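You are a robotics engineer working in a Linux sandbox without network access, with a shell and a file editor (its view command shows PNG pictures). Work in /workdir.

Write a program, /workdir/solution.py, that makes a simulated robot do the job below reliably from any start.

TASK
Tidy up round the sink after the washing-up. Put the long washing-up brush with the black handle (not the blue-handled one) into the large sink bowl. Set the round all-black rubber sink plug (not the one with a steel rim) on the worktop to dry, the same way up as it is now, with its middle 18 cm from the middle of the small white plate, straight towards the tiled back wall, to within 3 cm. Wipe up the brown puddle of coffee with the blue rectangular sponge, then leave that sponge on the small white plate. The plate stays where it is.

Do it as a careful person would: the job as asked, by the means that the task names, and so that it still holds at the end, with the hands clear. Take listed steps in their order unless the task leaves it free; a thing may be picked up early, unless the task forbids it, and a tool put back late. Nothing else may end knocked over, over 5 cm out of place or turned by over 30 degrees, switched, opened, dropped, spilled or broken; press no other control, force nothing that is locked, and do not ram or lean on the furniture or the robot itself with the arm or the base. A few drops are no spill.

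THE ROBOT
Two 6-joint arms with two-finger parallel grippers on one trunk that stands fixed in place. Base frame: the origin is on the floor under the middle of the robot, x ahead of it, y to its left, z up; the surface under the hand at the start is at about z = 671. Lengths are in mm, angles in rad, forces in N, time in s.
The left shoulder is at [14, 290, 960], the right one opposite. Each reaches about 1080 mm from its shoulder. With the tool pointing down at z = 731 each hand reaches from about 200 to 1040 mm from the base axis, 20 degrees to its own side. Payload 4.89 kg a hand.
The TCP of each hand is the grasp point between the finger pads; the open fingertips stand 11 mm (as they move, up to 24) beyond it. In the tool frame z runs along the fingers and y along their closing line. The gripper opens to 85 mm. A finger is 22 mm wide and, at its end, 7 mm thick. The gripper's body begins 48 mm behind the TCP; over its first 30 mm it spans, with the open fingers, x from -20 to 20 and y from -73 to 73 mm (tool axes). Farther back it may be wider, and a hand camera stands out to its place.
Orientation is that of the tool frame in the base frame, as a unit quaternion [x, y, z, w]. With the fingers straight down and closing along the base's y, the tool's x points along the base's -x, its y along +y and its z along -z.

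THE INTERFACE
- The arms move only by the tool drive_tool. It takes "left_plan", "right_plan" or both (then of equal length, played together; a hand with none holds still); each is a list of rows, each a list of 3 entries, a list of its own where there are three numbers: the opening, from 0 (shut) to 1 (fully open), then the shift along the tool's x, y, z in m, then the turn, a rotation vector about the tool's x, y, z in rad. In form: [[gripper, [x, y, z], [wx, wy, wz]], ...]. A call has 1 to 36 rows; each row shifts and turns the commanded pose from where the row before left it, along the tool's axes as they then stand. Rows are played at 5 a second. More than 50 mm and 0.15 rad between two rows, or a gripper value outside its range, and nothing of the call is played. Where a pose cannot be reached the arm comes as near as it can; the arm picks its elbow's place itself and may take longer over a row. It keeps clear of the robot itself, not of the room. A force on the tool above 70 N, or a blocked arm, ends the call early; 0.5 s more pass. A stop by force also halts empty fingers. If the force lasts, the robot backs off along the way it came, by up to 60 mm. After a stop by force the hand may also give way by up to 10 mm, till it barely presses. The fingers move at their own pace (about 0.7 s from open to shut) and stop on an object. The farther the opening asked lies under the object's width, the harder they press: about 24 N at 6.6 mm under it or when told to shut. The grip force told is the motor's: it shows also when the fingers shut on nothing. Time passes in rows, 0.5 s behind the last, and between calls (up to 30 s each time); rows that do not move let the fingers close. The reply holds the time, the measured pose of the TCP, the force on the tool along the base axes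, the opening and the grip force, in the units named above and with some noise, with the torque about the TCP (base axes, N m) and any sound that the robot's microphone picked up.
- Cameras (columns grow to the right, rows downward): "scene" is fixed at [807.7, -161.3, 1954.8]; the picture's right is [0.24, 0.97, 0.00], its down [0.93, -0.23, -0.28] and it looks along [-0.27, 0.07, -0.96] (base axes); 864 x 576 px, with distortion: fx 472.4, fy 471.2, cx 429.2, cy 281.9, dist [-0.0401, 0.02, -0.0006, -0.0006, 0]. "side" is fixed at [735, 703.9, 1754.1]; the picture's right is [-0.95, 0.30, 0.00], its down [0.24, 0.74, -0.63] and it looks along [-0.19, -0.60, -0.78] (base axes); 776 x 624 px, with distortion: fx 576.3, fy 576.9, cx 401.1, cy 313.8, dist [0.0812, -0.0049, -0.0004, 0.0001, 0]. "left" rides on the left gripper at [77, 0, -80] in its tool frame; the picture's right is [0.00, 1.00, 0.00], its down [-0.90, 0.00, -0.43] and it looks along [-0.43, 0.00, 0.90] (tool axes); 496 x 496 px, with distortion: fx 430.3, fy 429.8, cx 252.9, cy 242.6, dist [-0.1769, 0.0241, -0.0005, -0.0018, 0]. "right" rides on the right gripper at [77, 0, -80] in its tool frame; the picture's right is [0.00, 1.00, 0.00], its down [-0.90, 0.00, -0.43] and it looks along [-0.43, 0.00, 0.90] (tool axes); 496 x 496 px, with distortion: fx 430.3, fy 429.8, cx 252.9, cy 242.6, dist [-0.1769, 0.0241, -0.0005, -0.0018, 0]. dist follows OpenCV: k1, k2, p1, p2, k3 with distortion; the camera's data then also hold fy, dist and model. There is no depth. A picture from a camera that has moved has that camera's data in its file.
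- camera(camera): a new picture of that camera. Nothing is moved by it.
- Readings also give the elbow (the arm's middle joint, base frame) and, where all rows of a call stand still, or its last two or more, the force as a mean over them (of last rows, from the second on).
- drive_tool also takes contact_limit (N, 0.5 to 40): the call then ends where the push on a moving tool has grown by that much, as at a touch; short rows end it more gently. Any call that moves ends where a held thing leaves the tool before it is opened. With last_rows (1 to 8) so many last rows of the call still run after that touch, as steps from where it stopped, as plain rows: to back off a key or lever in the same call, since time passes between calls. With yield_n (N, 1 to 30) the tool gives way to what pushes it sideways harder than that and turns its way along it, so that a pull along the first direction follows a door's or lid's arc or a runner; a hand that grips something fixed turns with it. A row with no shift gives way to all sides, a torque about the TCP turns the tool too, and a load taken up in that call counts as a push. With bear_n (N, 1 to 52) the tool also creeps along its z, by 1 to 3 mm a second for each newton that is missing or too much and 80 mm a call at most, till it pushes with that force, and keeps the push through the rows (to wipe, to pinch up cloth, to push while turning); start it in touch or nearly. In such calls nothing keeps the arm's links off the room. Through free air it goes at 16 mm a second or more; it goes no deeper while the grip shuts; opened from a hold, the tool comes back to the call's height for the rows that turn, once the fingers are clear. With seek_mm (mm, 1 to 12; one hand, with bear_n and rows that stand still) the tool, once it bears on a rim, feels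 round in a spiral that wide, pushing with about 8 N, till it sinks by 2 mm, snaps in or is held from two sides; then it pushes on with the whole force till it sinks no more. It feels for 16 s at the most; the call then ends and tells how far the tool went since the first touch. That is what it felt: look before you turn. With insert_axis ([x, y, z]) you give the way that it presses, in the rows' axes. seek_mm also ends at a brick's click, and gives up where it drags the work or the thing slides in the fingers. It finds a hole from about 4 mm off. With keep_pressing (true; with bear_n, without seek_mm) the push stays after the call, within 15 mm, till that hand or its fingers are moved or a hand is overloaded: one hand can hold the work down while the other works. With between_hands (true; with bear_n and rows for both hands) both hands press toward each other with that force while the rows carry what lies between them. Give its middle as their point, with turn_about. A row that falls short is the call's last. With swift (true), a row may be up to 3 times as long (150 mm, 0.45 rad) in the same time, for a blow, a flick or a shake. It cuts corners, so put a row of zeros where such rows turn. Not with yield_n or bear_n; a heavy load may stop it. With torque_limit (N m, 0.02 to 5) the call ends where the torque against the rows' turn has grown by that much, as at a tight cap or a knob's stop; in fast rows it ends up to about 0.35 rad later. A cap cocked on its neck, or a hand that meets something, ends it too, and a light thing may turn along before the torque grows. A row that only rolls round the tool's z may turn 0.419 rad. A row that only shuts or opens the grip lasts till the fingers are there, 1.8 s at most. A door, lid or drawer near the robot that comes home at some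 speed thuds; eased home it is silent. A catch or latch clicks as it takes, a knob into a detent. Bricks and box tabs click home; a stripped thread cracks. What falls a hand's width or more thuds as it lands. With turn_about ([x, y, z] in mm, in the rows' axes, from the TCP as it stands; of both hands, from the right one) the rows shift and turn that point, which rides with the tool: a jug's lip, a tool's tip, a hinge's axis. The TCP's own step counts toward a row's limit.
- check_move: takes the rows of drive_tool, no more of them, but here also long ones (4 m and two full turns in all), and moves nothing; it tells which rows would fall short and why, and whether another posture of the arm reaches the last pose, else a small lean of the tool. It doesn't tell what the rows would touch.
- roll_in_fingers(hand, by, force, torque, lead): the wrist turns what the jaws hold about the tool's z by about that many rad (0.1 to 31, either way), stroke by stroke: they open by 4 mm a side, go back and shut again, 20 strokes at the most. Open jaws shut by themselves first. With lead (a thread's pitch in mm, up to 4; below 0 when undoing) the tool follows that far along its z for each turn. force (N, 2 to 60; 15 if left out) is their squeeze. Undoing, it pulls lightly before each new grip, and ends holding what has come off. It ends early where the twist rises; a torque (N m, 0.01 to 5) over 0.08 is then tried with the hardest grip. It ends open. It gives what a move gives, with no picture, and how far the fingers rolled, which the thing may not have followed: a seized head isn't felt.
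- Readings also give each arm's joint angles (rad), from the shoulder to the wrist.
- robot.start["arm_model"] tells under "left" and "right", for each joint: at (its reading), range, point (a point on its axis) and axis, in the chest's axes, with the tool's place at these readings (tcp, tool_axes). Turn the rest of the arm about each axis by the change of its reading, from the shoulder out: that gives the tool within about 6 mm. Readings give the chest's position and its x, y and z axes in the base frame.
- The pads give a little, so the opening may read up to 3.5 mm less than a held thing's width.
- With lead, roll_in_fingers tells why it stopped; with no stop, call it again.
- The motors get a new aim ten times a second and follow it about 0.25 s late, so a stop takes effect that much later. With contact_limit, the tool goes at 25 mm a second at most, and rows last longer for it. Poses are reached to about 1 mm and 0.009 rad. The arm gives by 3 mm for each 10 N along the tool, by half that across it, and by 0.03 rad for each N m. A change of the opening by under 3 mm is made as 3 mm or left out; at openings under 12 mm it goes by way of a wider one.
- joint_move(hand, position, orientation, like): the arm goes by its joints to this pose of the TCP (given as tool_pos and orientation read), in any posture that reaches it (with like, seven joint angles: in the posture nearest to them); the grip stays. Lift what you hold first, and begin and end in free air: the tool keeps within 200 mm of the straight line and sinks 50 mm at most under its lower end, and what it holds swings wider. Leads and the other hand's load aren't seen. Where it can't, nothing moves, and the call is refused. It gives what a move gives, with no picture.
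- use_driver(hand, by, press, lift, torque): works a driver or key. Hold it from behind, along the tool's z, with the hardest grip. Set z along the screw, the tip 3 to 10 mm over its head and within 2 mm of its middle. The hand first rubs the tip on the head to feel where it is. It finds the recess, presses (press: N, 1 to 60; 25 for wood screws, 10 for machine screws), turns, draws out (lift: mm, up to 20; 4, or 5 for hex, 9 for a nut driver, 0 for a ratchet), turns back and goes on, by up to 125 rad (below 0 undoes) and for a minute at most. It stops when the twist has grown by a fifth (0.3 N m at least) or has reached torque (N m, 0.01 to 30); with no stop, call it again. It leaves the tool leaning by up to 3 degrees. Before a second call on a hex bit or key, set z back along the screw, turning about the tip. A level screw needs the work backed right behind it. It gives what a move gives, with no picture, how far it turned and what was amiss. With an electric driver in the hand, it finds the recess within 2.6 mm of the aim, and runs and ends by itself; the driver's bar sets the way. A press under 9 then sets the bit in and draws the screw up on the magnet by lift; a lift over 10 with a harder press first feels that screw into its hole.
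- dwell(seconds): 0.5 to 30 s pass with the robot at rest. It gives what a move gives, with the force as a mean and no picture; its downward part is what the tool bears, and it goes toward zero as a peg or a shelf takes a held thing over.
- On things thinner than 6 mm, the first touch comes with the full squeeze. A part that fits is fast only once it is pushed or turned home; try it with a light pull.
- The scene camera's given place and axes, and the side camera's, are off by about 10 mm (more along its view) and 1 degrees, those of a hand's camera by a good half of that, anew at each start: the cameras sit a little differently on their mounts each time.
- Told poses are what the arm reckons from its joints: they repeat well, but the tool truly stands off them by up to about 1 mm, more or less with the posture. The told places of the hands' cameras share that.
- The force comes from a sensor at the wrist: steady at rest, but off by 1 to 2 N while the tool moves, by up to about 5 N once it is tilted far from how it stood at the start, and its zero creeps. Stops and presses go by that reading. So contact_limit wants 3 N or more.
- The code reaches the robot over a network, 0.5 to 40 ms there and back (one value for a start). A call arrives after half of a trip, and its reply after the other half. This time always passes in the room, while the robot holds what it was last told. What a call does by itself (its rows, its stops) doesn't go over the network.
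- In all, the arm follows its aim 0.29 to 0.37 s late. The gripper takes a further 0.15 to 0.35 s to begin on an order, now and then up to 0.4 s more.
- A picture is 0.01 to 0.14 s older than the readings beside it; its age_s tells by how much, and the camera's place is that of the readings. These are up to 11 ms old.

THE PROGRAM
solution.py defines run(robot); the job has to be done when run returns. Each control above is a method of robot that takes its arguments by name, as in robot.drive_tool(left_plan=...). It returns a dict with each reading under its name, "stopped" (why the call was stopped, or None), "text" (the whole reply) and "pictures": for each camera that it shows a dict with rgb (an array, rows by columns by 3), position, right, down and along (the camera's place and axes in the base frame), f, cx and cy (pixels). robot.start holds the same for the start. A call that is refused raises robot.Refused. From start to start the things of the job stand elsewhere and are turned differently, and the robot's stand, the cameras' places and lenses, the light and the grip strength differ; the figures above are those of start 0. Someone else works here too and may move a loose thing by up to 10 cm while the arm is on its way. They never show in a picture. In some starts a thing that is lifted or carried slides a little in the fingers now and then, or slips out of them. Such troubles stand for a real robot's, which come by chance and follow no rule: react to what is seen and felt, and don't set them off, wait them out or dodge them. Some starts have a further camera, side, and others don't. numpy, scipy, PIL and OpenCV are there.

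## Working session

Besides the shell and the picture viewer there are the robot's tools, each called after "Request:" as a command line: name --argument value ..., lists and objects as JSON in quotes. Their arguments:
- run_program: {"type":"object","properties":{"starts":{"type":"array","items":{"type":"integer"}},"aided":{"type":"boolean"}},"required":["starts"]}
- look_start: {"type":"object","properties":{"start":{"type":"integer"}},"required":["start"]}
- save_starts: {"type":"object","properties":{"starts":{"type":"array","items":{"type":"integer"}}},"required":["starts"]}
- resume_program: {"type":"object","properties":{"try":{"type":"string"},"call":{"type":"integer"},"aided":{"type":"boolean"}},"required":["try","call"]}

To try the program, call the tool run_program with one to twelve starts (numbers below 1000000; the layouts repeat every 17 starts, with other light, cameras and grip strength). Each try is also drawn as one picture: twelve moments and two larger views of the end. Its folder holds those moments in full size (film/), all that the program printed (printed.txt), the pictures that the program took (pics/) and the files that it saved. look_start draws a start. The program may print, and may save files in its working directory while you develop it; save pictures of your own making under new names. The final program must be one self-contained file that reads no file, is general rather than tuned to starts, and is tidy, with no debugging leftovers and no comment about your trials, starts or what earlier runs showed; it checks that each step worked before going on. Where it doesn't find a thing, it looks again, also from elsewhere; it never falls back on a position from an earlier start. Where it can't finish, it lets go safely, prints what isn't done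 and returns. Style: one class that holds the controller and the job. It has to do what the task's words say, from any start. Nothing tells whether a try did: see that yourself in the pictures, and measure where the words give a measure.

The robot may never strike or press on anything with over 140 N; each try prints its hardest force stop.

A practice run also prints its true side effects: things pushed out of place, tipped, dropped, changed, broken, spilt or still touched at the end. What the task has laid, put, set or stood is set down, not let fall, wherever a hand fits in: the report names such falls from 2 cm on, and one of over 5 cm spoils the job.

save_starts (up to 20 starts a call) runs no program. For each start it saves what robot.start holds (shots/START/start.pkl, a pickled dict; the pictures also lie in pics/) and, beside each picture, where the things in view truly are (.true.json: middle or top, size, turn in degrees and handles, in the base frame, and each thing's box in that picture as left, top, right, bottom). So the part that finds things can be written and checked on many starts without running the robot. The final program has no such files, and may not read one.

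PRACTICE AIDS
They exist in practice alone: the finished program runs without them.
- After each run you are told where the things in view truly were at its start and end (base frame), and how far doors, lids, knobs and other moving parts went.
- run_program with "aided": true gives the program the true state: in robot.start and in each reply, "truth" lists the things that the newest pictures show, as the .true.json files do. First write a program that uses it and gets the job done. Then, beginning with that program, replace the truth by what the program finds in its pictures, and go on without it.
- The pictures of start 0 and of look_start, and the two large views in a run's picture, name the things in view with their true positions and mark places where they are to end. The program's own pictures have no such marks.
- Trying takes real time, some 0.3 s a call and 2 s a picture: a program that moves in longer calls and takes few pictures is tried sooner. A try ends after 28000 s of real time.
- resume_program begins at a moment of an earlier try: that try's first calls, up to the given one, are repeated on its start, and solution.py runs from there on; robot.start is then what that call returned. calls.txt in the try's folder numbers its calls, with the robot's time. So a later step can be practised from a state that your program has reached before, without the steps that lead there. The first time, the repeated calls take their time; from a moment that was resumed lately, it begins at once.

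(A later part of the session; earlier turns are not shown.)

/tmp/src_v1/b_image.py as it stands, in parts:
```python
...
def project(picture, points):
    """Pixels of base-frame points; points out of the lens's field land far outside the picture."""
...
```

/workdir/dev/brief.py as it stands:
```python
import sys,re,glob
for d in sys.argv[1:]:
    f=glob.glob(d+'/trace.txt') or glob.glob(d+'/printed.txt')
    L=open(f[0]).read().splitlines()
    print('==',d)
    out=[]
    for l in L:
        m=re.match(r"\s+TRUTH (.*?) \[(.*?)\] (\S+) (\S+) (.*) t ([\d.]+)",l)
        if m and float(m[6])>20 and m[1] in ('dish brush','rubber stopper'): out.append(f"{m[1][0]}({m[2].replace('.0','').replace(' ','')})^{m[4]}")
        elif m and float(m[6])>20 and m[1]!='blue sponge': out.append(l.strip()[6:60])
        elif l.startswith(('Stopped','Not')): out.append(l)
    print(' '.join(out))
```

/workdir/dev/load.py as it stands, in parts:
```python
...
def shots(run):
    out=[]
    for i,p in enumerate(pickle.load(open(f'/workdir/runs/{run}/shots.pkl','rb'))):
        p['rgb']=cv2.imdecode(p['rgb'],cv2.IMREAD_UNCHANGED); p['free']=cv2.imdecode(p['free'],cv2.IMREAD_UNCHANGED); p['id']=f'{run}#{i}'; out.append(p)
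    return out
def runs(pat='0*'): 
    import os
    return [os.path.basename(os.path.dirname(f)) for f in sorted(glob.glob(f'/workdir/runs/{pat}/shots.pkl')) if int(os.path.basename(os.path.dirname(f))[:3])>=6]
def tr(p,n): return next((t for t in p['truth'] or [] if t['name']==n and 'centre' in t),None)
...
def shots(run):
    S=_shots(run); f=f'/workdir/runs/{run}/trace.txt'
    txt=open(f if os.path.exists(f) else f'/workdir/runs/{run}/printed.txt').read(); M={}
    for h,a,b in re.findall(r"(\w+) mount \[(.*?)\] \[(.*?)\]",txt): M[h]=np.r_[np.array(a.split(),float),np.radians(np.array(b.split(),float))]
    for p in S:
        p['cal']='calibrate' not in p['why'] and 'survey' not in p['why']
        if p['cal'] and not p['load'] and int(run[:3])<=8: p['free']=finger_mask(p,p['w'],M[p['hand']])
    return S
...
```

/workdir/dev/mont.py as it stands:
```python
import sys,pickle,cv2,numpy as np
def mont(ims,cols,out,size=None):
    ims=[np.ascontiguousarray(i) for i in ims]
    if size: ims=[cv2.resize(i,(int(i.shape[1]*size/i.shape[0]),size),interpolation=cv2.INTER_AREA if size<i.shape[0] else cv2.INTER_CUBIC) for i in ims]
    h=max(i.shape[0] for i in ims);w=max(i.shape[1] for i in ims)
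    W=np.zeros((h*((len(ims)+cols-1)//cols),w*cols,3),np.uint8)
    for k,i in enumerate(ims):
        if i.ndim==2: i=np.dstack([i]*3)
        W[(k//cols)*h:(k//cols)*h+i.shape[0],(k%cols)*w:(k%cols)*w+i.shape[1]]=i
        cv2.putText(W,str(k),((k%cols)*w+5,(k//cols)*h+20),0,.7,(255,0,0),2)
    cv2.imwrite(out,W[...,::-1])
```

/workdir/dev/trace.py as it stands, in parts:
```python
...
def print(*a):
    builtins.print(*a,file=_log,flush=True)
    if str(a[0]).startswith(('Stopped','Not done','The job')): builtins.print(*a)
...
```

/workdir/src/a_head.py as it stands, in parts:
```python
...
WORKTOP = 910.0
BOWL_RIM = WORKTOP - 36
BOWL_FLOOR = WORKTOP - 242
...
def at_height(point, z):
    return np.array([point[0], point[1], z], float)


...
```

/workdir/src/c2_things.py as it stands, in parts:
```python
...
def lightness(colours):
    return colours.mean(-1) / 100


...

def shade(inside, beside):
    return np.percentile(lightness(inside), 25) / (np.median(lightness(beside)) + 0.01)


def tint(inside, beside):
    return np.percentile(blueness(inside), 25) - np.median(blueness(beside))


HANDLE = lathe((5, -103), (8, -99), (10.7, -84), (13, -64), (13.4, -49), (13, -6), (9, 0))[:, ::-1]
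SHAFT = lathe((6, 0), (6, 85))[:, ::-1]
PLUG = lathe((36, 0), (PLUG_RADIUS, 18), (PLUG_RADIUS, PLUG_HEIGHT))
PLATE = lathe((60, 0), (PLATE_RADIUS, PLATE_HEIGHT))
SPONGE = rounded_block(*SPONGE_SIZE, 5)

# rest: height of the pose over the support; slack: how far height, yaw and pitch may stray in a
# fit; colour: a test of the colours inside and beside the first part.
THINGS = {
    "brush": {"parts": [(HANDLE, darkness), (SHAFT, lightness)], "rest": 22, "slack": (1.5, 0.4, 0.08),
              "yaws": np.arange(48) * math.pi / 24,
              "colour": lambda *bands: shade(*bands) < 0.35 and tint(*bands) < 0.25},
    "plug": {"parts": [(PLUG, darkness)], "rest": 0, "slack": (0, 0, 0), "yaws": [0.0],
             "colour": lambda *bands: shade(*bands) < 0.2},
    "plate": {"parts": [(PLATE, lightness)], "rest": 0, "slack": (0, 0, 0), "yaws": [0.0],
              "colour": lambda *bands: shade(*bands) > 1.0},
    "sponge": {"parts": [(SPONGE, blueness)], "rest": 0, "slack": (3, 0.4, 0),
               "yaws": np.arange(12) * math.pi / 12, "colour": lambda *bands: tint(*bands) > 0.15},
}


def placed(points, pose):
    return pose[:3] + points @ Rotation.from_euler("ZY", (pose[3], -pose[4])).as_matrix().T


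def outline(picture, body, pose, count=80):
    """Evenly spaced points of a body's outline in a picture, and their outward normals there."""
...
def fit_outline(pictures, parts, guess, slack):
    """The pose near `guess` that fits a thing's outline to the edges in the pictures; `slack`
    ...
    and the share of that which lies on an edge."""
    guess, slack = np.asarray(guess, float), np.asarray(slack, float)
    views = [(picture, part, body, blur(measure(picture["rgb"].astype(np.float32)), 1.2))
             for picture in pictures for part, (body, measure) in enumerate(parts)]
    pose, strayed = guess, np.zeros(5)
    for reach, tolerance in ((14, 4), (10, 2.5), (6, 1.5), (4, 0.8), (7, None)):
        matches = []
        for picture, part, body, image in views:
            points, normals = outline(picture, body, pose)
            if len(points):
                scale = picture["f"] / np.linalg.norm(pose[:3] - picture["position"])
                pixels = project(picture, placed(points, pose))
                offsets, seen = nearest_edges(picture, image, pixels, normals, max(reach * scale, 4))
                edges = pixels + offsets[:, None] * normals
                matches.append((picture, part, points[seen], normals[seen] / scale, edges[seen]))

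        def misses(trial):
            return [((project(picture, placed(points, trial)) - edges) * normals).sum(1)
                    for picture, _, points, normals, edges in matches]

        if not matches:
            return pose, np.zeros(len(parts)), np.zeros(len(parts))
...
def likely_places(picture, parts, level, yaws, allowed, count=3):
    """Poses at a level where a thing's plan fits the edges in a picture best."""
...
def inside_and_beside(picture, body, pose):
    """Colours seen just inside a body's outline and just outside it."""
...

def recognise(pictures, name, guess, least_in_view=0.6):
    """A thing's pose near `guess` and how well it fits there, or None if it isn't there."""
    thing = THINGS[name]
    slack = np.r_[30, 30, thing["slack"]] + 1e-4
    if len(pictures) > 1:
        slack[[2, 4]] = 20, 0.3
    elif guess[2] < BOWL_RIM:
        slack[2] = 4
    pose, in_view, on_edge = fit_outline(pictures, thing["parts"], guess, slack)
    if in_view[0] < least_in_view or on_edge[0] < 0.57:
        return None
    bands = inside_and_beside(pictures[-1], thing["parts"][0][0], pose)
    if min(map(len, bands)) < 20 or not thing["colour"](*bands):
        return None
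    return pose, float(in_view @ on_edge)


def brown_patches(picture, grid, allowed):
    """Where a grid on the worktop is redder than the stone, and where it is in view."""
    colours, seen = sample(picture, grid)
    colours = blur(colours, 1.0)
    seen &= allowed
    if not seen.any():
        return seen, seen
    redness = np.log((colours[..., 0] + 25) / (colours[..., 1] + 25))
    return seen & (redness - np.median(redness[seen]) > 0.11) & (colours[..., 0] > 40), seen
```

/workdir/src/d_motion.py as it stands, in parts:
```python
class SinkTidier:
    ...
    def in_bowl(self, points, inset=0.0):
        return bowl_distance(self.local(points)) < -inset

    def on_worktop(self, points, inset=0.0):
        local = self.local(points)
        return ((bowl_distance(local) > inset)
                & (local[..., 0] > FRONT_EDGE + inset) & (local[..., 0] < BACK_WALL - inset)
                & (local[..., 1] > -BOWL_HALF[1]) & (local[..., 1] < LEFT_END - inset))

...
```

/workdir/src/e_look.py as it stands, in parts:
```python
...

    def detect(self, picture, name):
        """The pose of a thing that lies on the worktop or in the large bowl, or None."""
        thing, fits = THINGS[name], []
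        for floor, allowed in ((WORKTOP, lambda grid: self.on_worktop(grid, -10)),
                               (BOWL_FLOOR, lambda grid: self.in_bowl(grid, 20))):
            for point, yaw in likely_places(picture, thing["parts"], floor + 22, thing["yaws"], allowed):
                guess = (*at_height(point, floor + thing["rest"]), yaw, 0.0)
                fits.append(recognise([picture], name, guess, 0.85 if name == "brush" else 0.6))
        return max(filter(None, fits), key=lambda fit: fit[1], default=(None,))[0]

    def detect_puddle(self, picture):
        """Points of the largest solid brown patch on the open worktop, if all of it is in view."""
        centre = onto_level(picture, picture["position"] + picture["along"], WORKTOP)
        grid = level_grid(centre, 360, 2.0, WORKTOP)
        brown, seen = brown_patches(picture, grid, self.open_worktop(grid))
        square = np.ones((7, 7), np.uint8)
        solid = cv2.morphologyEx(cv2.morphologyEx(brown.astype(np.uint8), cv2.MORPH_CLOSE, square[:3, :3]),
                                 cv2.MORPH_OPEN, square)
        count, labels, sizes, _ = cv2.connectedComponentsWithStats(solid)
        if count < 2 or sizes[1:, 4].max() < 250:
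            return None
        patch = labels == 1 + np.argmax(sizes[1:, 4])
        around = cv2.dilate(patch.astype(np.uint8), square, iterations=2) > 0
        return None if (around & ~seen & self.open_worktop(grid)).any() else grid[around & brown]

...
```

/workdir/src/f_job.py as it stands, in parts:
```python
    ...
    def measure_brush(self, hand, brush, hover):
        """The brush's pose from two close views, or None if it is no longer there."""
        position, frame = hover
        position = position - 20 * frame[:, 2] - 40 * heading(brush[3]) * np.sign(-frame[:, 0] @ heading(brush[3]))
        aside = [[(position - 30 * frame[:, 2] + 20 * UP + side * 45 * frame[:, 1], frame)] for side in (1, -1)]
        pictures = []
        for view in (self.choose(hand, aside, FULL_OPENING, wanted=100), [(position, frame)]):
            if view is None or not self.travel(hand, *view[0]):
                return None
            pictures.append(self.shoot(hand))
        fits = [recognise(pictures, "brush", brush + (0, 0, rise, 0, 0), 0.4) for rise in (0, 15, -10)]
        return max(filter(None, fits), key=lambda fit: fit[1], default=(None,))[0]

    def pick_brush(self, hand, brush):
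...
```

View /workdir/dev/m0.png

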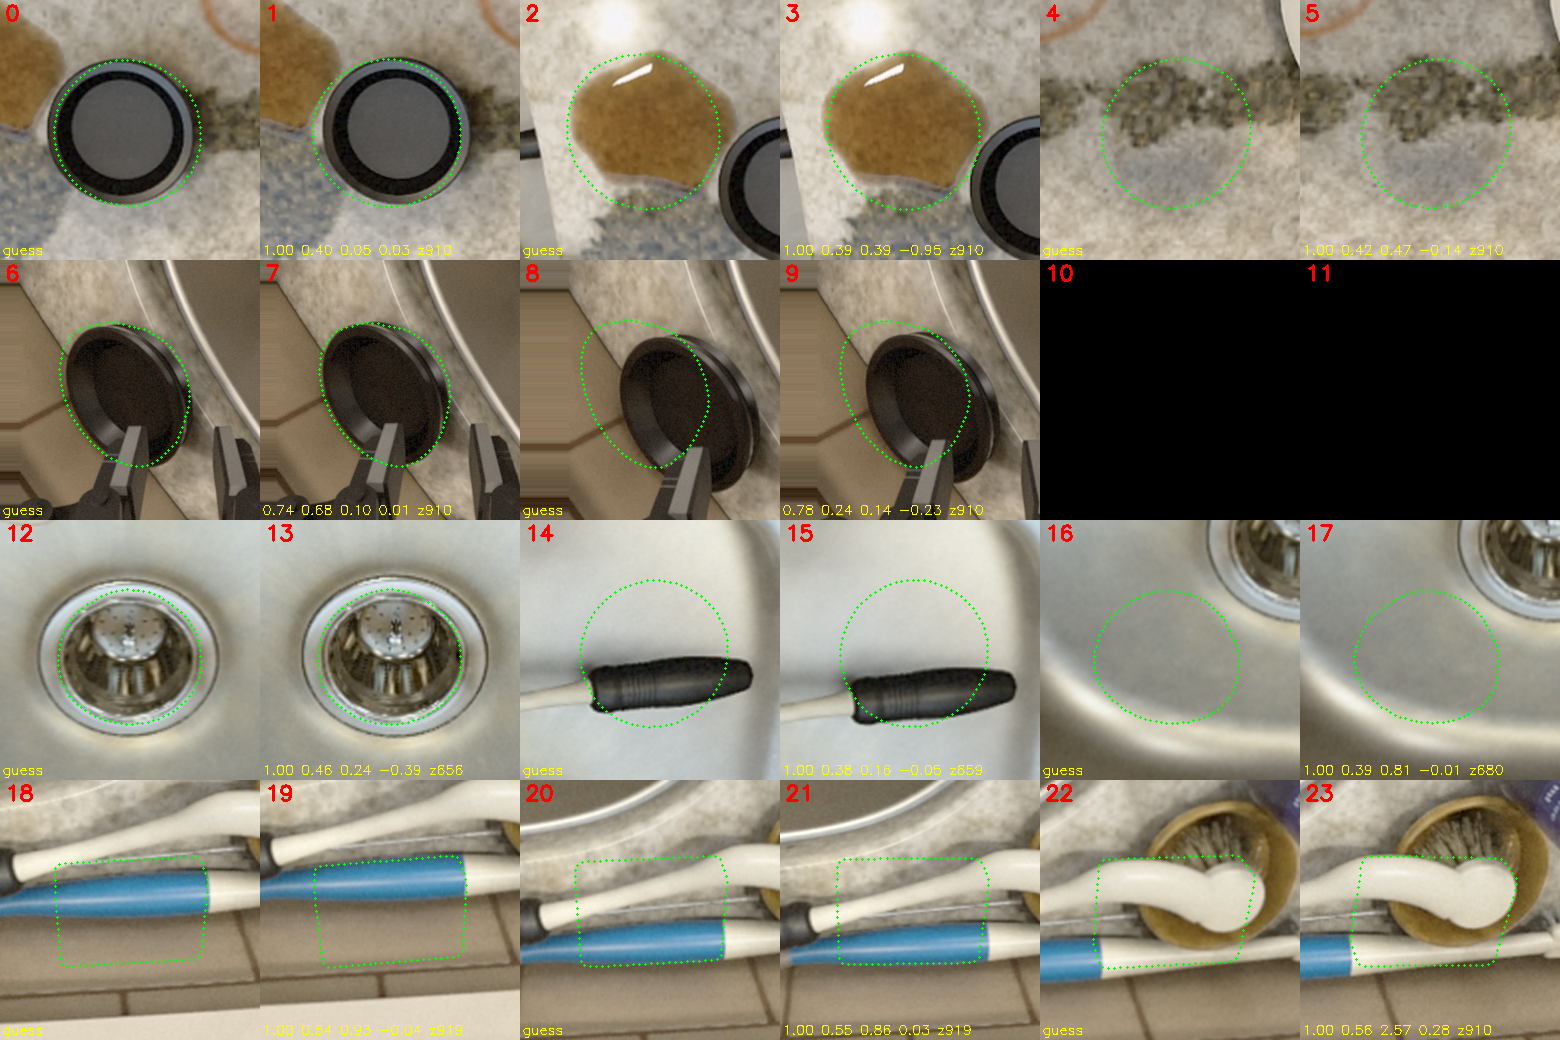

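```bash
cd /workdir && python - <<'E'
s=open('src/c2_things.py').read()
a=s.index("def shade("); b=s.index("def tint(")
s=s[:a]+'''def shade(inside, beside, percentile):
    return np.percentile(lightness(inside), percentile) / (np.median(lightness(beside)) + 0.01)


'''+s[b:]
a=s.index("# rest: height of the pose"); b=s.index("def placed(")
s=s[:a]+'''# rest: height of the pose over the support; slack: how far height, yaw and pitch may stray in a
# fit; fit: least share of each part's outline on edges; colour: a test of the colours inside and
# beside the first part.
THINGS = {
    "brush": {"parts": [(HANDLE, darkness), (SHAFT, lightness)], "rest": 22, "slack": (4, 0.3, 0.1),
              "yaws": np.arange(48) * math.pi / 24, "fit": (0.55, 0.3),
              "colour": lambda *bands: shade(*bands, 25) < 0.35 and tint(*bands) < 0.25},
    "plug": {"parts": [(PLUG, darkness)], "rest": 0, "slack": (0, 0, 0), "yaws": [0.0], "fit": 0.5,
             "colour": lambda *bands: shade(*bands, 25) < 0.19 and shade(*bands, 85) < 0.65},
    "plate": {"parts": [(PLATE, lightness)], "rest": 0, "slack": (0, 0, 0), "yaws": [0.0], "fit": 0.62,
              "colour": lambda *bands: shade(*bands, 25) > 1.0},
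    "sponge": {"parts": [(SPONGE, blueness)], "rest": 0, "slack": (3, 0.3, 0),
               "yaws": np.arange(12) * math.pi / 12, "fit": 0.68,
               "colour": lambda *bands: tint(*bands) > 0.15},
}


'''+s[b:]
a=s.index("def recognise("); b=s.index("def brown_patches")
s=s[:a]+'''def recognise(pictures, name, guess, least_in_view=0.6):
    """A thing's pose near `guess` and how well it fits there, or None if it isn't there."""
    thing, found = THINGS[name], []
    slack = np.r_[20, 20, thing["slack"]] + 1e-4
    shifts = [(0, 0, 0), (4, 4, 0), (4, -4, 0), (-4, 4, 0), (-4, -4, 0)]
    if len(pictures) > 1:
        slack[[2, 4]] = 15, 0.2
        shifts += [(0, 0, 15), (0, 0, -12)]
    elif guess[2] < BOWL_RIM:
        slack[2] = max(slack[2], 3)
    for shift in shifts:
        pose, in_view, on_edge = fit_outline(pictures, thing["parts"], guess + np.r_[shift, 0, 0], slack)
        bands = inside_and_beside(pictures[-1], thing["parts"][0][0], pose)
        if in_view[0] < least_in_view or min(map(len, bands)) < 20 or not thing["colour"](*bands):
            if not any(shift):
                return None
        elif np.all(on_edge >= thing["fit"]):
            found.append((pose, float(in_view @ on_edge)))
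    return best_fit(found)


def best_fit(fits):
    return max(filter(None, fits), key=lambda fit: fit[1], default=None)


'''+s[b:]
s=s.replace('''    points, normals = outline(picture, body, pose)
    pixels = project(picture, placed(points, pose))
    scale = picture["f"] / np.linalg.norm(pose[:3] - picture["position"])
    bands = []''','''    points, normals = outline(picture, body, pose)
    if not len(points):
        return points, points
    pixels = project(picture, placed(points, pose))
    scale = picture["f"] / np.linalg.norm(pose[:3] - picture["position"])
    bands = []''')
open('src/c2_things.py','w').write(s)
s=open('src/e_look.py').read()
a=s.index("    def detect(self"); b=s.index("    def detect_puddle")
s=s[:a]+'''    def detect(self, picture, name):
        """The pose of a thing that lies on the worktop or in the large bowl, or None."""
        thing, fits = THINGS[name], []
        floors = {WORKTOP: lambda grid: self.on_worktop(grid, -10)}
        if name != "plate":
            floors[BOWL_FLOOR] = lambda grid: self.in_bowl(grid, 20)
        for floor, allowed in floors.items():
            for point, yaw in likely_places(picture, thing["parts"], floor + 22, thing["yaws"], allowed):
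                guess = np.r_[at_height(point, floor + thing["rest"]), yaw, 0]
                fits.append(recognise([picture], name, guess, 0.85 if name == "brush" else 0.6))
        fit = best_fit(fits)
        return None if fit is None else fit[0]

'''+s[b:]
open('src/e_look.py','w').write(s)
s=open('src/f_job.py').read()
s=s.replace('''        fits = [recognise(pictures, "brush", brush + (0, 0, rise, 0, 0), 0.4) for rise in (0, 15, -10)]
        return max(filter(None, fits), key=lambda fit: fit[1], default=(None,))[0]
''','''        fit = recognise(pictures, "brush", brush, 0.4)
        return None if fit is None else fit[0]
''')
open('src/f_job.py','w').write(s)
E
(python /tmp/t4.py plug,plate > /tmp/o1) & python /tmp/t4.py sponge,brush > /tmp/o2; wait; cat /tmp/o1 /tmp/o2
```

```text
miss plug 007_start5#19 look [204. 143.]
plug 249 found 115 [ -0.5   0.3 -14. ] [0.9 0.8 0. ] [ -4.  -3. -14.] [  2.   2. -14.]
miss plate 006_start1#21 look [390.  74.]
plate 249 found 42 [ -0.3  -0.4 -10. ] [0.6 0.6 0. ] [ -1.  -2. -10.] [  2.   1. -10.]
sponge 249 found 83 [  0.4   0.4 -12.6] [0.8 0.7 2. ] [ -1.  -1. -16.] [ 3.  2. -7.]
FALSE brush 007_start2#20 [ 4.990e+02 -1.214e+02  7.020e+02  1.600e+00 -2.000e-01] [ 510.83312309 -207.70938406  691.        ]
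FALSE brush 007_start6#24 [ 5.274e+02 -8.590e+01  6.888e+02  1.800e+00 -3.000e-01] [ 549.8 -157.   690. ]
FALSE brush 008_start15#24 [ 5.292e+02 -9.020e+01  6.882e+02  1.800e+00 -1.000e-01] [ 548.80646173 -158.15179111  690.        ]
brush 135 found 59 [-1.9  2.3  2.5] [3.5 3.3 7.1] [ -7.  -2. -17.] [ 8.  9. 12.]
```

```bash
cd /workdir && cat > /tmp/t5.py <<'E'
exec(open('/workdir/dev/load.py').read())
p=shots('007_start5')[19]; c=at_height(tr(p,'rubber stopper')['centre'],910); th=THINGS['plug']
for d in ((0,0),(0,3),(3,3),(-3,3),(0,6)):
    pose,v,a=fit_outline([p],th['parts'],np.r_[c+(*d,0),0,0],np.r_[20,20,1e-4,1e-4,1e-4]); b=inside_and_beside(p,PLUG,pose); print(pose[:2]-c[:2],a,shade(*b,25),shade(*b,85))
R=[]
for r in runs():
    for p in shots(r):
        t=tr(p,'rubber stopper')
        if p['cal'] and t and t['tilt']<2 and abs(t['centre'][2]-924)<2 and not p['load']:
            c=at_height(t['centre'],910); u=project(p,c)
            if (u>60).all() and (u<430).all():
                pose,v,a=fit_outline([p],th['parts'],np.r_[c,0,0],np.r_[20,20,1e-4,1e-4,1e-4]); b=inside_and_beside(p,PLUG,pose); R.append([v[0],a[0],shade(*b,25),shade(*b,85)])
print(np.percentile(R,[0,2,10,50,90,98,100],axis=0).round(2))
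E
python /tmp/t5.py
```

```text
[0.47359748 0.5725159 ] [0.7125] 0.028513238289205704 0.7291242362525459
[0.4175144  0.62914991] [0.7] 0.028397565922920896 0.7261663286004058
[0.41802058 0.6284443 ] [0.7] 0.028397565922920896 0.7261663286004058
[0.43804442 0.55295342] [0.7] 0.028455284552845527 0.7276422764227641
[0.4172846  0.58748952] [0.7] 0.028455284552845527 0.7276422764227641
[[0.29 0.65 0.02 0.14]
 [0.68 0.7  0.03 0.16]
 [0.7  0.73 0.03 0.19]
 [1.   0.8  0.07 0.29]
 [1.   0.94 0.09 0.52]
 [1.   1.   0.11 0.62]
 [1.   1.   0.11 0.73]]
```

```bash
cd /workdir && sed -i 's/shade(\*bands, 85) < 0.65/shade(*bands, 85) < 0.85/' src/c2_things.py && python /tmp/t4.py plug && cat src/*.py dev/trace.py > solution.py && python -m pyflakes solution.py 2>&1 | head
```

```text
plug 249 found 116 [ -0.5   0.3 -14. ] [0.9 0.8 0. ] [ -4.  -3. -14.] [  2.   2. -14.]
python3.13: No module named pyflakes
```

Request:
run_program --starts '[16,4]' --aided true

```text
start 16: the program ran to its end; ended at 269 s after 156 calls; force stops 0; side effects: none; picture: runs/009_start16/film.png
truly, at the start (base frame, mm): dish brush middle [883.0, -88.0, 937.0], turned -90.0 degrees; large sink bowl top [550.0, -216.0, 667.0], turned -90.0 degrees; rubber stopper middle [895.0, -289.0, 924.0], turned -90.0 degrees; left worktop top [550.0, 420.0, 910.0], turned -90.0 degrees; blue sponge middle [380.0, 100.0, 923.0]; side plate top [507.0, 558.0, 916.0], turned -90.0 degrees; side plate middle [507.0, 558.0, 920.0], turned -90.0 degrees; lid middle [814.0, 64.0, 1039.0], turned -50.0 degrees; kitchen roll middle [860.0, 620.0, 1025.0], turned -90.0 degrees; rinse aid bottle middle [814.0, 64.0, 977.0], turned -50.0 degrees
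truly, at the end (base frame, mm): dish brush middle [565.0, -210.0, 690.0], turned -88.0 degrees; large sink bowl top [550.0, -216.0, 667.0], turned -90.0 degrees; rubber stopper middle [686.0, 557.0, 924.0], turned 31.0 degrees; left worktop top [550.0, 420.0, 910.0], turned -90.0 degrees; blue sponge middle [506.0, 557.0, 929.0]; side plate top [507.0, 558.0, 916.0], turned -90.0 degrees; side plate middle [507.0, 558.0, 920.0], turned -90.0 degrees; tap spout middle [765.0, -443.0, 1259.0], turned to 0.0 degrees (shut -42.0, open 42.0)
truly, parts that move: tap spout turns from -42 (shut) to 42 (open) degrees: 0 at the start, 0 to 0 on the way, 0 at the end; tap lever turns from 0 (shut) to 28 (open) degrees: 0 at the start, 0 to 0 on the way, 0 at the end; tap heat control turns from 0 (shut) to 60 (open) degrees: 0 at the start, 0 to 0 on the way, 0 at the end
The job is done.

start 4: the program ran to its end; ended at 224 s after 123 calls; force stops 0; side effects: none; picture: runs/009_start4/film.png
truly, at the start (base frame, mm): dish brush middle [883.0, -138.0, 937.0], turned -90.0 degrees; large sink bowl top [550.0, -266.0, 667.0], turned -90.0 degrees; rubber stopper middle [895.0, -339.0, 924.0], turned -90.0 degrees; left worktop top [550.0, 370.0, 910.0], turned -90.0 degrees; blue sponge middle [380.0, 50.0, 923.0]; side plate top [506.0, 431.0, 916.0], turned -90.0 degrees; lid middle [814.0, 14.0, 1039.0], turned -50.0 degrees; rinse aid bottle middle [814.0, 14.0, 977.0], turned -50.0 degrees; side plate middle [506.0, 431.0, 920.0], turned -90.0 degrees; tap spout middle [765.0, -492.0, 1259.0], turned to 0.0 degrees (shut -42.0, open 42.0); brush dish middle [871.0, -20.0, 922.0], turned -90.0 degrees; straw brush middle [907.0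, -126.0, 913.0], turned -87.0 degrees
truly, at the end (base frame, mm): dish brush middle [561.0, -259.0, 690.0], turned -87.0 degrees; large sink bowl top [550.0, -266.0, 667.0], turned -90.0 degrees; rubber stopper middle [688.0, 430.0, 924.0], turned 6.0 degrees; left worktop top [550.0, 370.0, 910.0], turned -90.0 degrees; blue sponge middle [505.0, 430.0, 929.0]; side plate top [506.0, 431.0, 916.0], turned -90.0 degrees; side plate middle [506.0, 431.0, 920.0], turned -90.0 degrees; tap spout middle [765.0, -492.0, 1259.0], turned to 0.0 degrees (shut -42.0, open 42.0)
truly, parts that move: tap spout turns from -42 (shut) to 42 (open) degrees: 0 at the start, 0 to 0 on the way, 0 at the end; top drawer slides from 0 (shut) to 477 (open) mm: 0 at the start, 0 to 0 on the way, 0 at the end; tap lever turns from 0 (shut) to 28 (open) degrees: 0 at the start, 0 to 0 on the way, 0 at the end; tap heat control turns from 0 (shut) to 60 (open) degrees: 0 at the start, 0 to 0 on the way, 0 at the end; second drawer slides from 0 (shut) to 477 (open) mm: 0 at the start, 0 to 0 on the way, 0 at the end
The job is done.
```

```bash
cd /workdir; ls; ls runs; wc -l src/*.py dev/*.py; python dev/brief.py runs/009_*
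```

```text
dev
pics
runs
shots
solution.py
src
start0
002_start0
003_start0
004_start0
005_start0
006_start1
007_start2
007_start3
007_start4
007_start5
007_start6
007_start7
008_start10
008_start11
008_start12
008_start13
008_start14
008_start15
008_start8
008_start9
009_start16
009_start4
  114 src/a_head.py
   86 src/b_image.py
   93 src/c1_room.py
  206 src/c2_things.py
  242 src/d_motion.py
  123 src/e_look.py
  384 src/f_job.py
   32 dev/aided.py
   12 dev/brief.py
   35 dev/calib.py
   20 dev/explore1.py
   27 dev/explore2.py
   43 dev/explore3.py
   22 dev/explore4.py
   43 dev/kin.py
   59 dev/lib.py
   42 dev/load.py
   11 dev/mont.py
   10 dev/summ.py
   58 dev/trace.py
 1662 total
== runs/009_start16
d(881,-89,977)^2 d(827,-142,1002)^2 d(570,-213,982)^32 d(571,-212,771)^32 d(570,-211,700)^29 d(565,-210,690)^1 r(891,-286,970)^1 r(815,-287,995)^1 r(683,166,971)^1 r(683,166,925)^1 r(677,168,971)^2 r(685,557,970)^2 r(686,557,925)^2
== runs/009_start4
d(879,-139,977)^1 d(825,-193,1002)^1 d(568,-260,981)^35 d(568,-260,770)^35 d(568,-258,701)^31 d(561,-259,690)^1 r(889,-336,970)^3 r(824,-299,995)^3 r(681,117,972)^4 r(681,117,926)^4 r(677,121,971)^3 r(688,430,970)^2 r(688,430,925)^2
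```

```bash
cd /workdir; cat src/a_head.py src/b_image.py src/c1_room.py
```

```text
"""Tidy up round the sink: brush into the large bowl, plug behind the plate, coffee wiped up.

Lengths are in mm and angles in rad. Loose things are found with the hand cameras; the fitted
furniture is modelled relative to the large bowl, which is found in the pictures as well.
"""
import itertools
import math

import cv2
import numpy as np
from scipy.optimize import least_squares
from scipy.spatial.transform import Rotation

UP = np.array([0.0, 0.0, 1.0])
HANDS = ("right", "left")
JOINTS = [0, 1, 3, 4, 5, 6]
FULL_OPENING = 85.0
FINGERTIP = 23.0                      # how far nearly shut fingers stand beyond the TCP
HAND_CAMERA = np.array([77.0, 0.0, -80.0])
MARGIN = 15.0                         # least gap that a planned motion keeps

# Furniture: x runs towards the back wall and y to the left, from the middle of the large bowl.
WORKTOP = 910.0
BOWL_RIM = WORKTOP - 36
BOWL_FLOOR = WORKTOP - 242
BOWL_HALF = np.array([232.0, 219.0])
BOWL_CORNERS = (123.0, 167.0)         # radii at the front and at the back
FRONT_EDGE, BACK_WALL, LEFT_END = -326.0, 316.0, 915.0
SILL = ((266, -3000, WORKTOP + 198), (900, 530, WORKTOP + 258))
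WINDOW_FRAME = ((287, -3000, WORKTOP + 115), (900, 630, 3000))
TAP = [(220, -227, WORKTOP), (220, -227, WORKTOP + 380), (190, -227, WORKTOP + 450),
       (124, -227, WORKTOP + 478), (58, -227, WORKTOP + 450), (28, -227, WORKTOP + 380),
       (10, -227, WORKTOP + 282)]
TALL_THINGS = [((183, 279), 22, 137), ((229, 835), 58, 230)]   # axis, radius, height
FIRST_LOOK = {"brush": (240, 70), "plug": (240, -40), "plate": (-170, 640),
              "sponge": (-170, 370), "coffee": (-130, 370)}

PLUG_RADIUS, PLUG_HEIGHT = 42.5, 28.0
PLUG_TO_PLATE = 180.0
PLATE_RADIUS, PLATE_HEIGHT, PLATE_FLOOR = 99.0, 20.0, 6.0
SPONGE_SIZE = (88.0, 63.0, 26.0)
SPONGE_GRIP = 27.0                    # height of the TCP over the sponge's foot
BRUSH_GRIP = 58.0                     # from the handle to the balance point on the shaft


def other_than(hand):
    return HANDS[1 - HANDS.index(hand)]


def unit(vector):
    vector = np.asarray(vector, float)
    return vector / np.linalg.norm(vector, axis=-1, keepdims=True)


def heading(angle):
    return np.array([math.cos(angle), math.sin(angle), 0.0])


def bearing(vector):
    return math.atan2(vector[1], vector[0])


def wrap(angle):
    return (angle + math.pi) % (2 * math.pi) - math.pi


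def turn(angle):
    return Rotation.from_rotvec(UP * angle).as_matrix()


def at_height(point, z):
    return np.array([point[0], point[1], z], float)


def leaning(towards, lean):
    """The direction of fingers that point down, leaning towards a bearing."""
    return heading(towards) * math.sin(lean) - UP * math.cos(lean)


def tool_frame(yaw, pointing=-UP):
    """Tool axes (columns) with the fingers along `pointing` and the camera facing `yaw`."""
    axis = np.cross(-UP, pointing)
    tilt = Rotation.from_quat([*axis, 1 - pointing[2]]).as_matrix()
    return tilt @ turn(yaw) @ np.diag([-1.0, 1.0, -1.0])


def yaw_of(frame):
    spin = tool_frame(0.0, frame[:, 2]).T @ frame[:, 0]
    return math.atan2(-spin[1], spin[0])


def bowl_distance(points):
    """Signed distance from the large bowl's rim (furniture axes); negative inside."""
    points = np.asarray(points, float)[..., :2]
    radius = np.where(points[..., 0] > 0, BOWL_CORNERS[1], BOWL_CORNERS[0])
    excess = np.abs(points) - BOWL_HALF + radius[..., None]
    return np.linalg.norm(np.maximum(excess, 0), axis=-1) + np.minimum(excess.max(-1), 0) - radius


def box_distance(points, low, high):
    excess = np.maximum(np.array(low) - points, points - np.array(high))
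    return np.linalg.norm(np.maximum(excess, 0), axis=1) + np.minimum(excess.max(1), 0)


def post_distance(points, axis, radius, top):
    side = np.linalg.norm(points[:, :2] - np.asarray(axis)[:2], axis=1) - radius
    above = points[:, 2] - top
    return np.where((side > 0) & (above > 0), np.hypot(side, above), np.maximum(side, above))


def line_distance(points, start, end):
    start, step = np.asarray(start, float), np.subtract(end, start)
    share = np.clip((points - start) @ step / (step @ step), 0, 1)
    return np.linalg.norm(points - start - share[:, None] * step, axis=1)


# ---------------------------------------------------------------------------- camera geometry

def camera_axes(picture):
    return np.array([picture["right"], picture["down"], picture["along"]], float)


def lens(picture):
    matrix = np.array([[picture["f"], 0, picture["cx"]],
                       [0, picture.get("fy", picture["f"]), picture["cy"]], [0, 0, 1.0]])
    return matrix, np.array(picture.get("dist", np.zeros(5)), float)


def remounted(picture, mount):
    """The picture with its camera shifted and turned, in the camera's own axes, by `mount`."""
    axes = camera_axes(picture)
    right, down, along = Rotation.from_rotvec(mount[3:]).as_matrix() @ axes
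    return dict(picture, position=picture["position"] + mount[:3] @ axes,
                right=right, down=down, along=along)


def project(picture, points):
    """Pixels of base-frame points; points out of the lens's field land far outside the picture."""
    seen = (np.asarray(points, float) - picture["position"]) @ camera_axes(picture).T
    matrix, (k1, k2, p1, p2, k3) = lens(picture)
    depth = np.maximum(seen[..., 2], 1e-3)
    x, y = seen[..., 0] / depth, seen[..., 1] / depth
    r2 = x * x + y * y
    gain = 1 + r2 * (k1 + r2 * (k2 + r2 * k3))
    u = x * gain + 2 * p1 * x * y + p2 * (r2 + 2 * x * x)
    v = y * gain + p1 * (r2 + 2 * y * y) + 2 * p2 * x * y
    pixels = np.stack([u, v], -1) * matrix.diagonal()[:2] + matrix[:2, 2]
    return np.where((r2 < 1.8)[..., None], pixels, -1e4)


def onto_level(picture, points, z):
    """Where the lines of sight through `points` meet the level z."""
    rays = np.asarray(points, float) - picture["position"]
    return picture["position"] + rays * ((z - picture["position"][2]) / rays[..., 2:])


def sample(picture, points):
    """Colours seen at a grid of base-frame points, and which of them are in view."""
    pixels = project(picture, points).astype(np.float32)
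    colours = cv2.remap(picture["rgb"].astype(np.float32), pixels, None, cv2.INTER_LINEAR,
                        borderMode=cv2.BORDER_REPLICATE)
    free = picture.get("free", np.ones(picture["rgb"].shape[:2], np.uint8))
    return colours, cv2.remap(free, pixels, None, cv2.INTER_NEAREST) > 0


def level_grid(centre, reach, step, z):
    """A level square of points; rows run along x and columns along y."""
    offsets = np.arange(-reach, reach + step / 2, step)
    return np.stack(np.broadcast_arrays(centre[0] + offsets[:, None], centre[1] + offsets, z), -1)


def blur(image, sigma):
    return cv2.GaussianBlur(np.asarray(image, np.float32), (0, 0), sigma)


def shrink(mask, size):
    return cv2.erode(mask.astype(np.uint8), np.ones((size, size), np.uint8)) > 0


def log_grey(colours):
    return np.log(colours.mean(-1) + 12)


def finger_mask(picture, opening, mount=np.zeros(6)):
    """1 where the hand's own fingers leave a hand camera's view free."""
    free = np.ones(picture["rgb"].shape[:2], np.uint8)
    half = opening / 2 - 2
    tip = 13 + (FINGERTIP - 10) * math.sqrt(max(0.0, 1 - (opening / FULL_OPENING) ** 2))
    pad = itertools.product((-13, 13), (half, half + 13), (tip, -18))
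    links = itertools.product((-20, 20), (half, 75), (tip - 43, -50))
    camera = remounted({"position": HAND_CAMERA, "right": (0, 1, 0), "down": (-0.902, 0, -0.431),
                        "along": (-0.431, 0, 0.902)}, mount)
    for part in (np.array(list(pad)), np.array(list(links))):
        for side in (1, -1):
            seen = (part * (1, side, 1) - camera["position"]) @ camera_axes(camera).T
            plane = seen[:, :2] / seen[:, 2:]
            plane /= 1 + 0.12 * np.minimum((plane ** 2).sum(1, keepdims=True), 1)
            pixels = plane * picture["f"] + (picture["cx"], picture["cy"])
            cv2.fillConvexPoly(free, cv2.convexHull(pixels.astype(np.int32)), 0)
    return cv2.erode(free, np.ones((31, 31), np.uint8))


# ---------------------------------------------------------------------------- seeing the room

def fit_mount(pictures, centre):
    """How a hand camera sits on its mount, from the stone's grain as several pictures show it
    round `centre`. None if the grain can't be matched."""
    grid = level_grid(centre, 170, 1.0, WORKTOP)
    maps = []
    for picture in pictures:
        colours, seen = sample(picture, grid)
        grey = log_grey(colours)
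        maps.append((blur(grey, 1.0) - blur(grey, 6.0), shrink(seen, 9)))
    pairs = []
    for (i, (first, first_seen)), (j, (second, second_seen)) in itertools.combinations(enumerate(maps), 2):
        points = []
        for row, column in itertools.product(range(40, 301, 20), repeat=2):
            patch = np.s_[row - 15:row + 16, column - 15:column + 16]
            window = np.s_[row - 40:row + 41, column - 40:column + 41]
            if not (first_seen[patch].all() and second_seen[patch].all()):
                continue
            match = cv2.matchTemplate(second[window], first[patch], cv2.TM_CCOEFF_NORMED)
            peak, score = best_cell(match)
            if score > 0.6:
                points.append([grid[row, column], grid[row, column] + np.r_[peak - 25, 0]])
        if len(points) >= 8:
            pairs.append((i, j, np.array(points)))
    if len(pairs) < 3:
        return None

    def mismatch(guess):
        landed = []
        for i, j, points in pairs:
            ends = []
            for picture, target in ((pictures[i], points[:, 0]), (pictures[j], points[:, 1])):
                moved = remounted(picture, guess[:6])
                rays = (target - picture["position"]) @ camera_axes(picture).T @ camera_axes(moved)
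                ends.append(onto_level(moved, moved["position"] + rays, WORKTOP + guess[6]))
            landed.append((ends[0] - ends[1])[:, :2].ravel())
        return np.concatenate(landed + [guess * (0.1, 0.1, 0.1, 50, 50, 50, 0.1)])

    guess = np.zeros(7)
    for loss, scale in (("soft_l1", 1.0), ("cauchy", 0.5)):
        fit = least_squares(mismatch, guess, loss=loss, f_scale=scale, x_scale=[1] * 3 + [0.003] * 3 + [1])
        guess = fit.x
    return guess[:6] if np.median(np.abs(fit.fun)) < 0.8 else None


def best_cell(scores):
    """Row and column of the highest score, to a fraction of a cell, and that score."""
    cell = np.array(np.unravel_index(np.argmax(scores), scores.shape))
    peak = cell.astype(float)
    for axis, step in enumerate(np.eye(2, dtype=int)):
        if 0 < cell[axis] < scores.shape[axis] - 1:
            before, here, after = (scores[tuple(cell + k * step)] for k in (-1, 0, 1))
            peak[axis] += 0.5 * (before - after) / min(before - 2 * here + after, -1e-9)
    return peak, float(scores[tuple(cell)])


def bowl_scores(picture, centre, reach, step, angle=0.0):
    """For each place round `centre`, how well the bowl's bright rim and dark wall fit there."""
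    size = 260 // step * step
    colours, seen = sample(picture, level_grid(centre, reach + size, step, BOWL_RIM))
    slope = np.dstack(np.gradient(blur(log_grey(colours), 1.0), step))
    slope *= (shrink(seen, 5) / (np.linalg.norm(slope, axis=2) + 0.02))[..., None]
    distance = bowl_distance(level_grid((0, 0), size, step, 0) @ turn(angle))
    weight = np.exp(-0.5 * (distance / step) ** 2)
    outward = np.dstack(np.gradient(distance, step)) * (weight / weight.sum())[..., None]
    return cv2.matchTemplate(slope.astype(np.float32), outward.astype(np.float32), cv2.TM_CCORR)


def rough_bowl(pictures):
    """The large bowl's middle to a few cm, by the vote of cameras that aren't yet calibrated."""
    centre, reach, step = np.array([630.0, -250.0]), 300, 5
    votes = 0.0
    for picture in pictures:
        scores = np.maximum(bowl_scores(picture, centre, reach, step), 0) ** 2
        votes = votes + blur(cv2.dilate(scores, np.ones((5, 5))), 2.0)
    peak, score = best_cell(votes)
    return at_height(centre - reach + peak * step, 0) if score > 0.04 else None


def fine_bowl(pictures, near):
    """The large bowl's middle and the bearing of the back wall, from calibrated pictures."""
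    reach, step = 60, 2
    angles = np.radians(np.arange(-6, 6.1, 1.0))
    fits = [best_cell(sum(bowl_scores(picture, near, reach, step, angle) for picture in pictures))
            for angle in angles]
    index, score = best_cell(np.array([[fit[1] for fit in fits]]))
    if score < 0.2 * len(pictures):
        return None
    peak = fits[round(index[1])][0]
    return at_height(near[:2] - reach + peak * step, 0), float(np.interp(index[1], range(len(angles)), angles))
```

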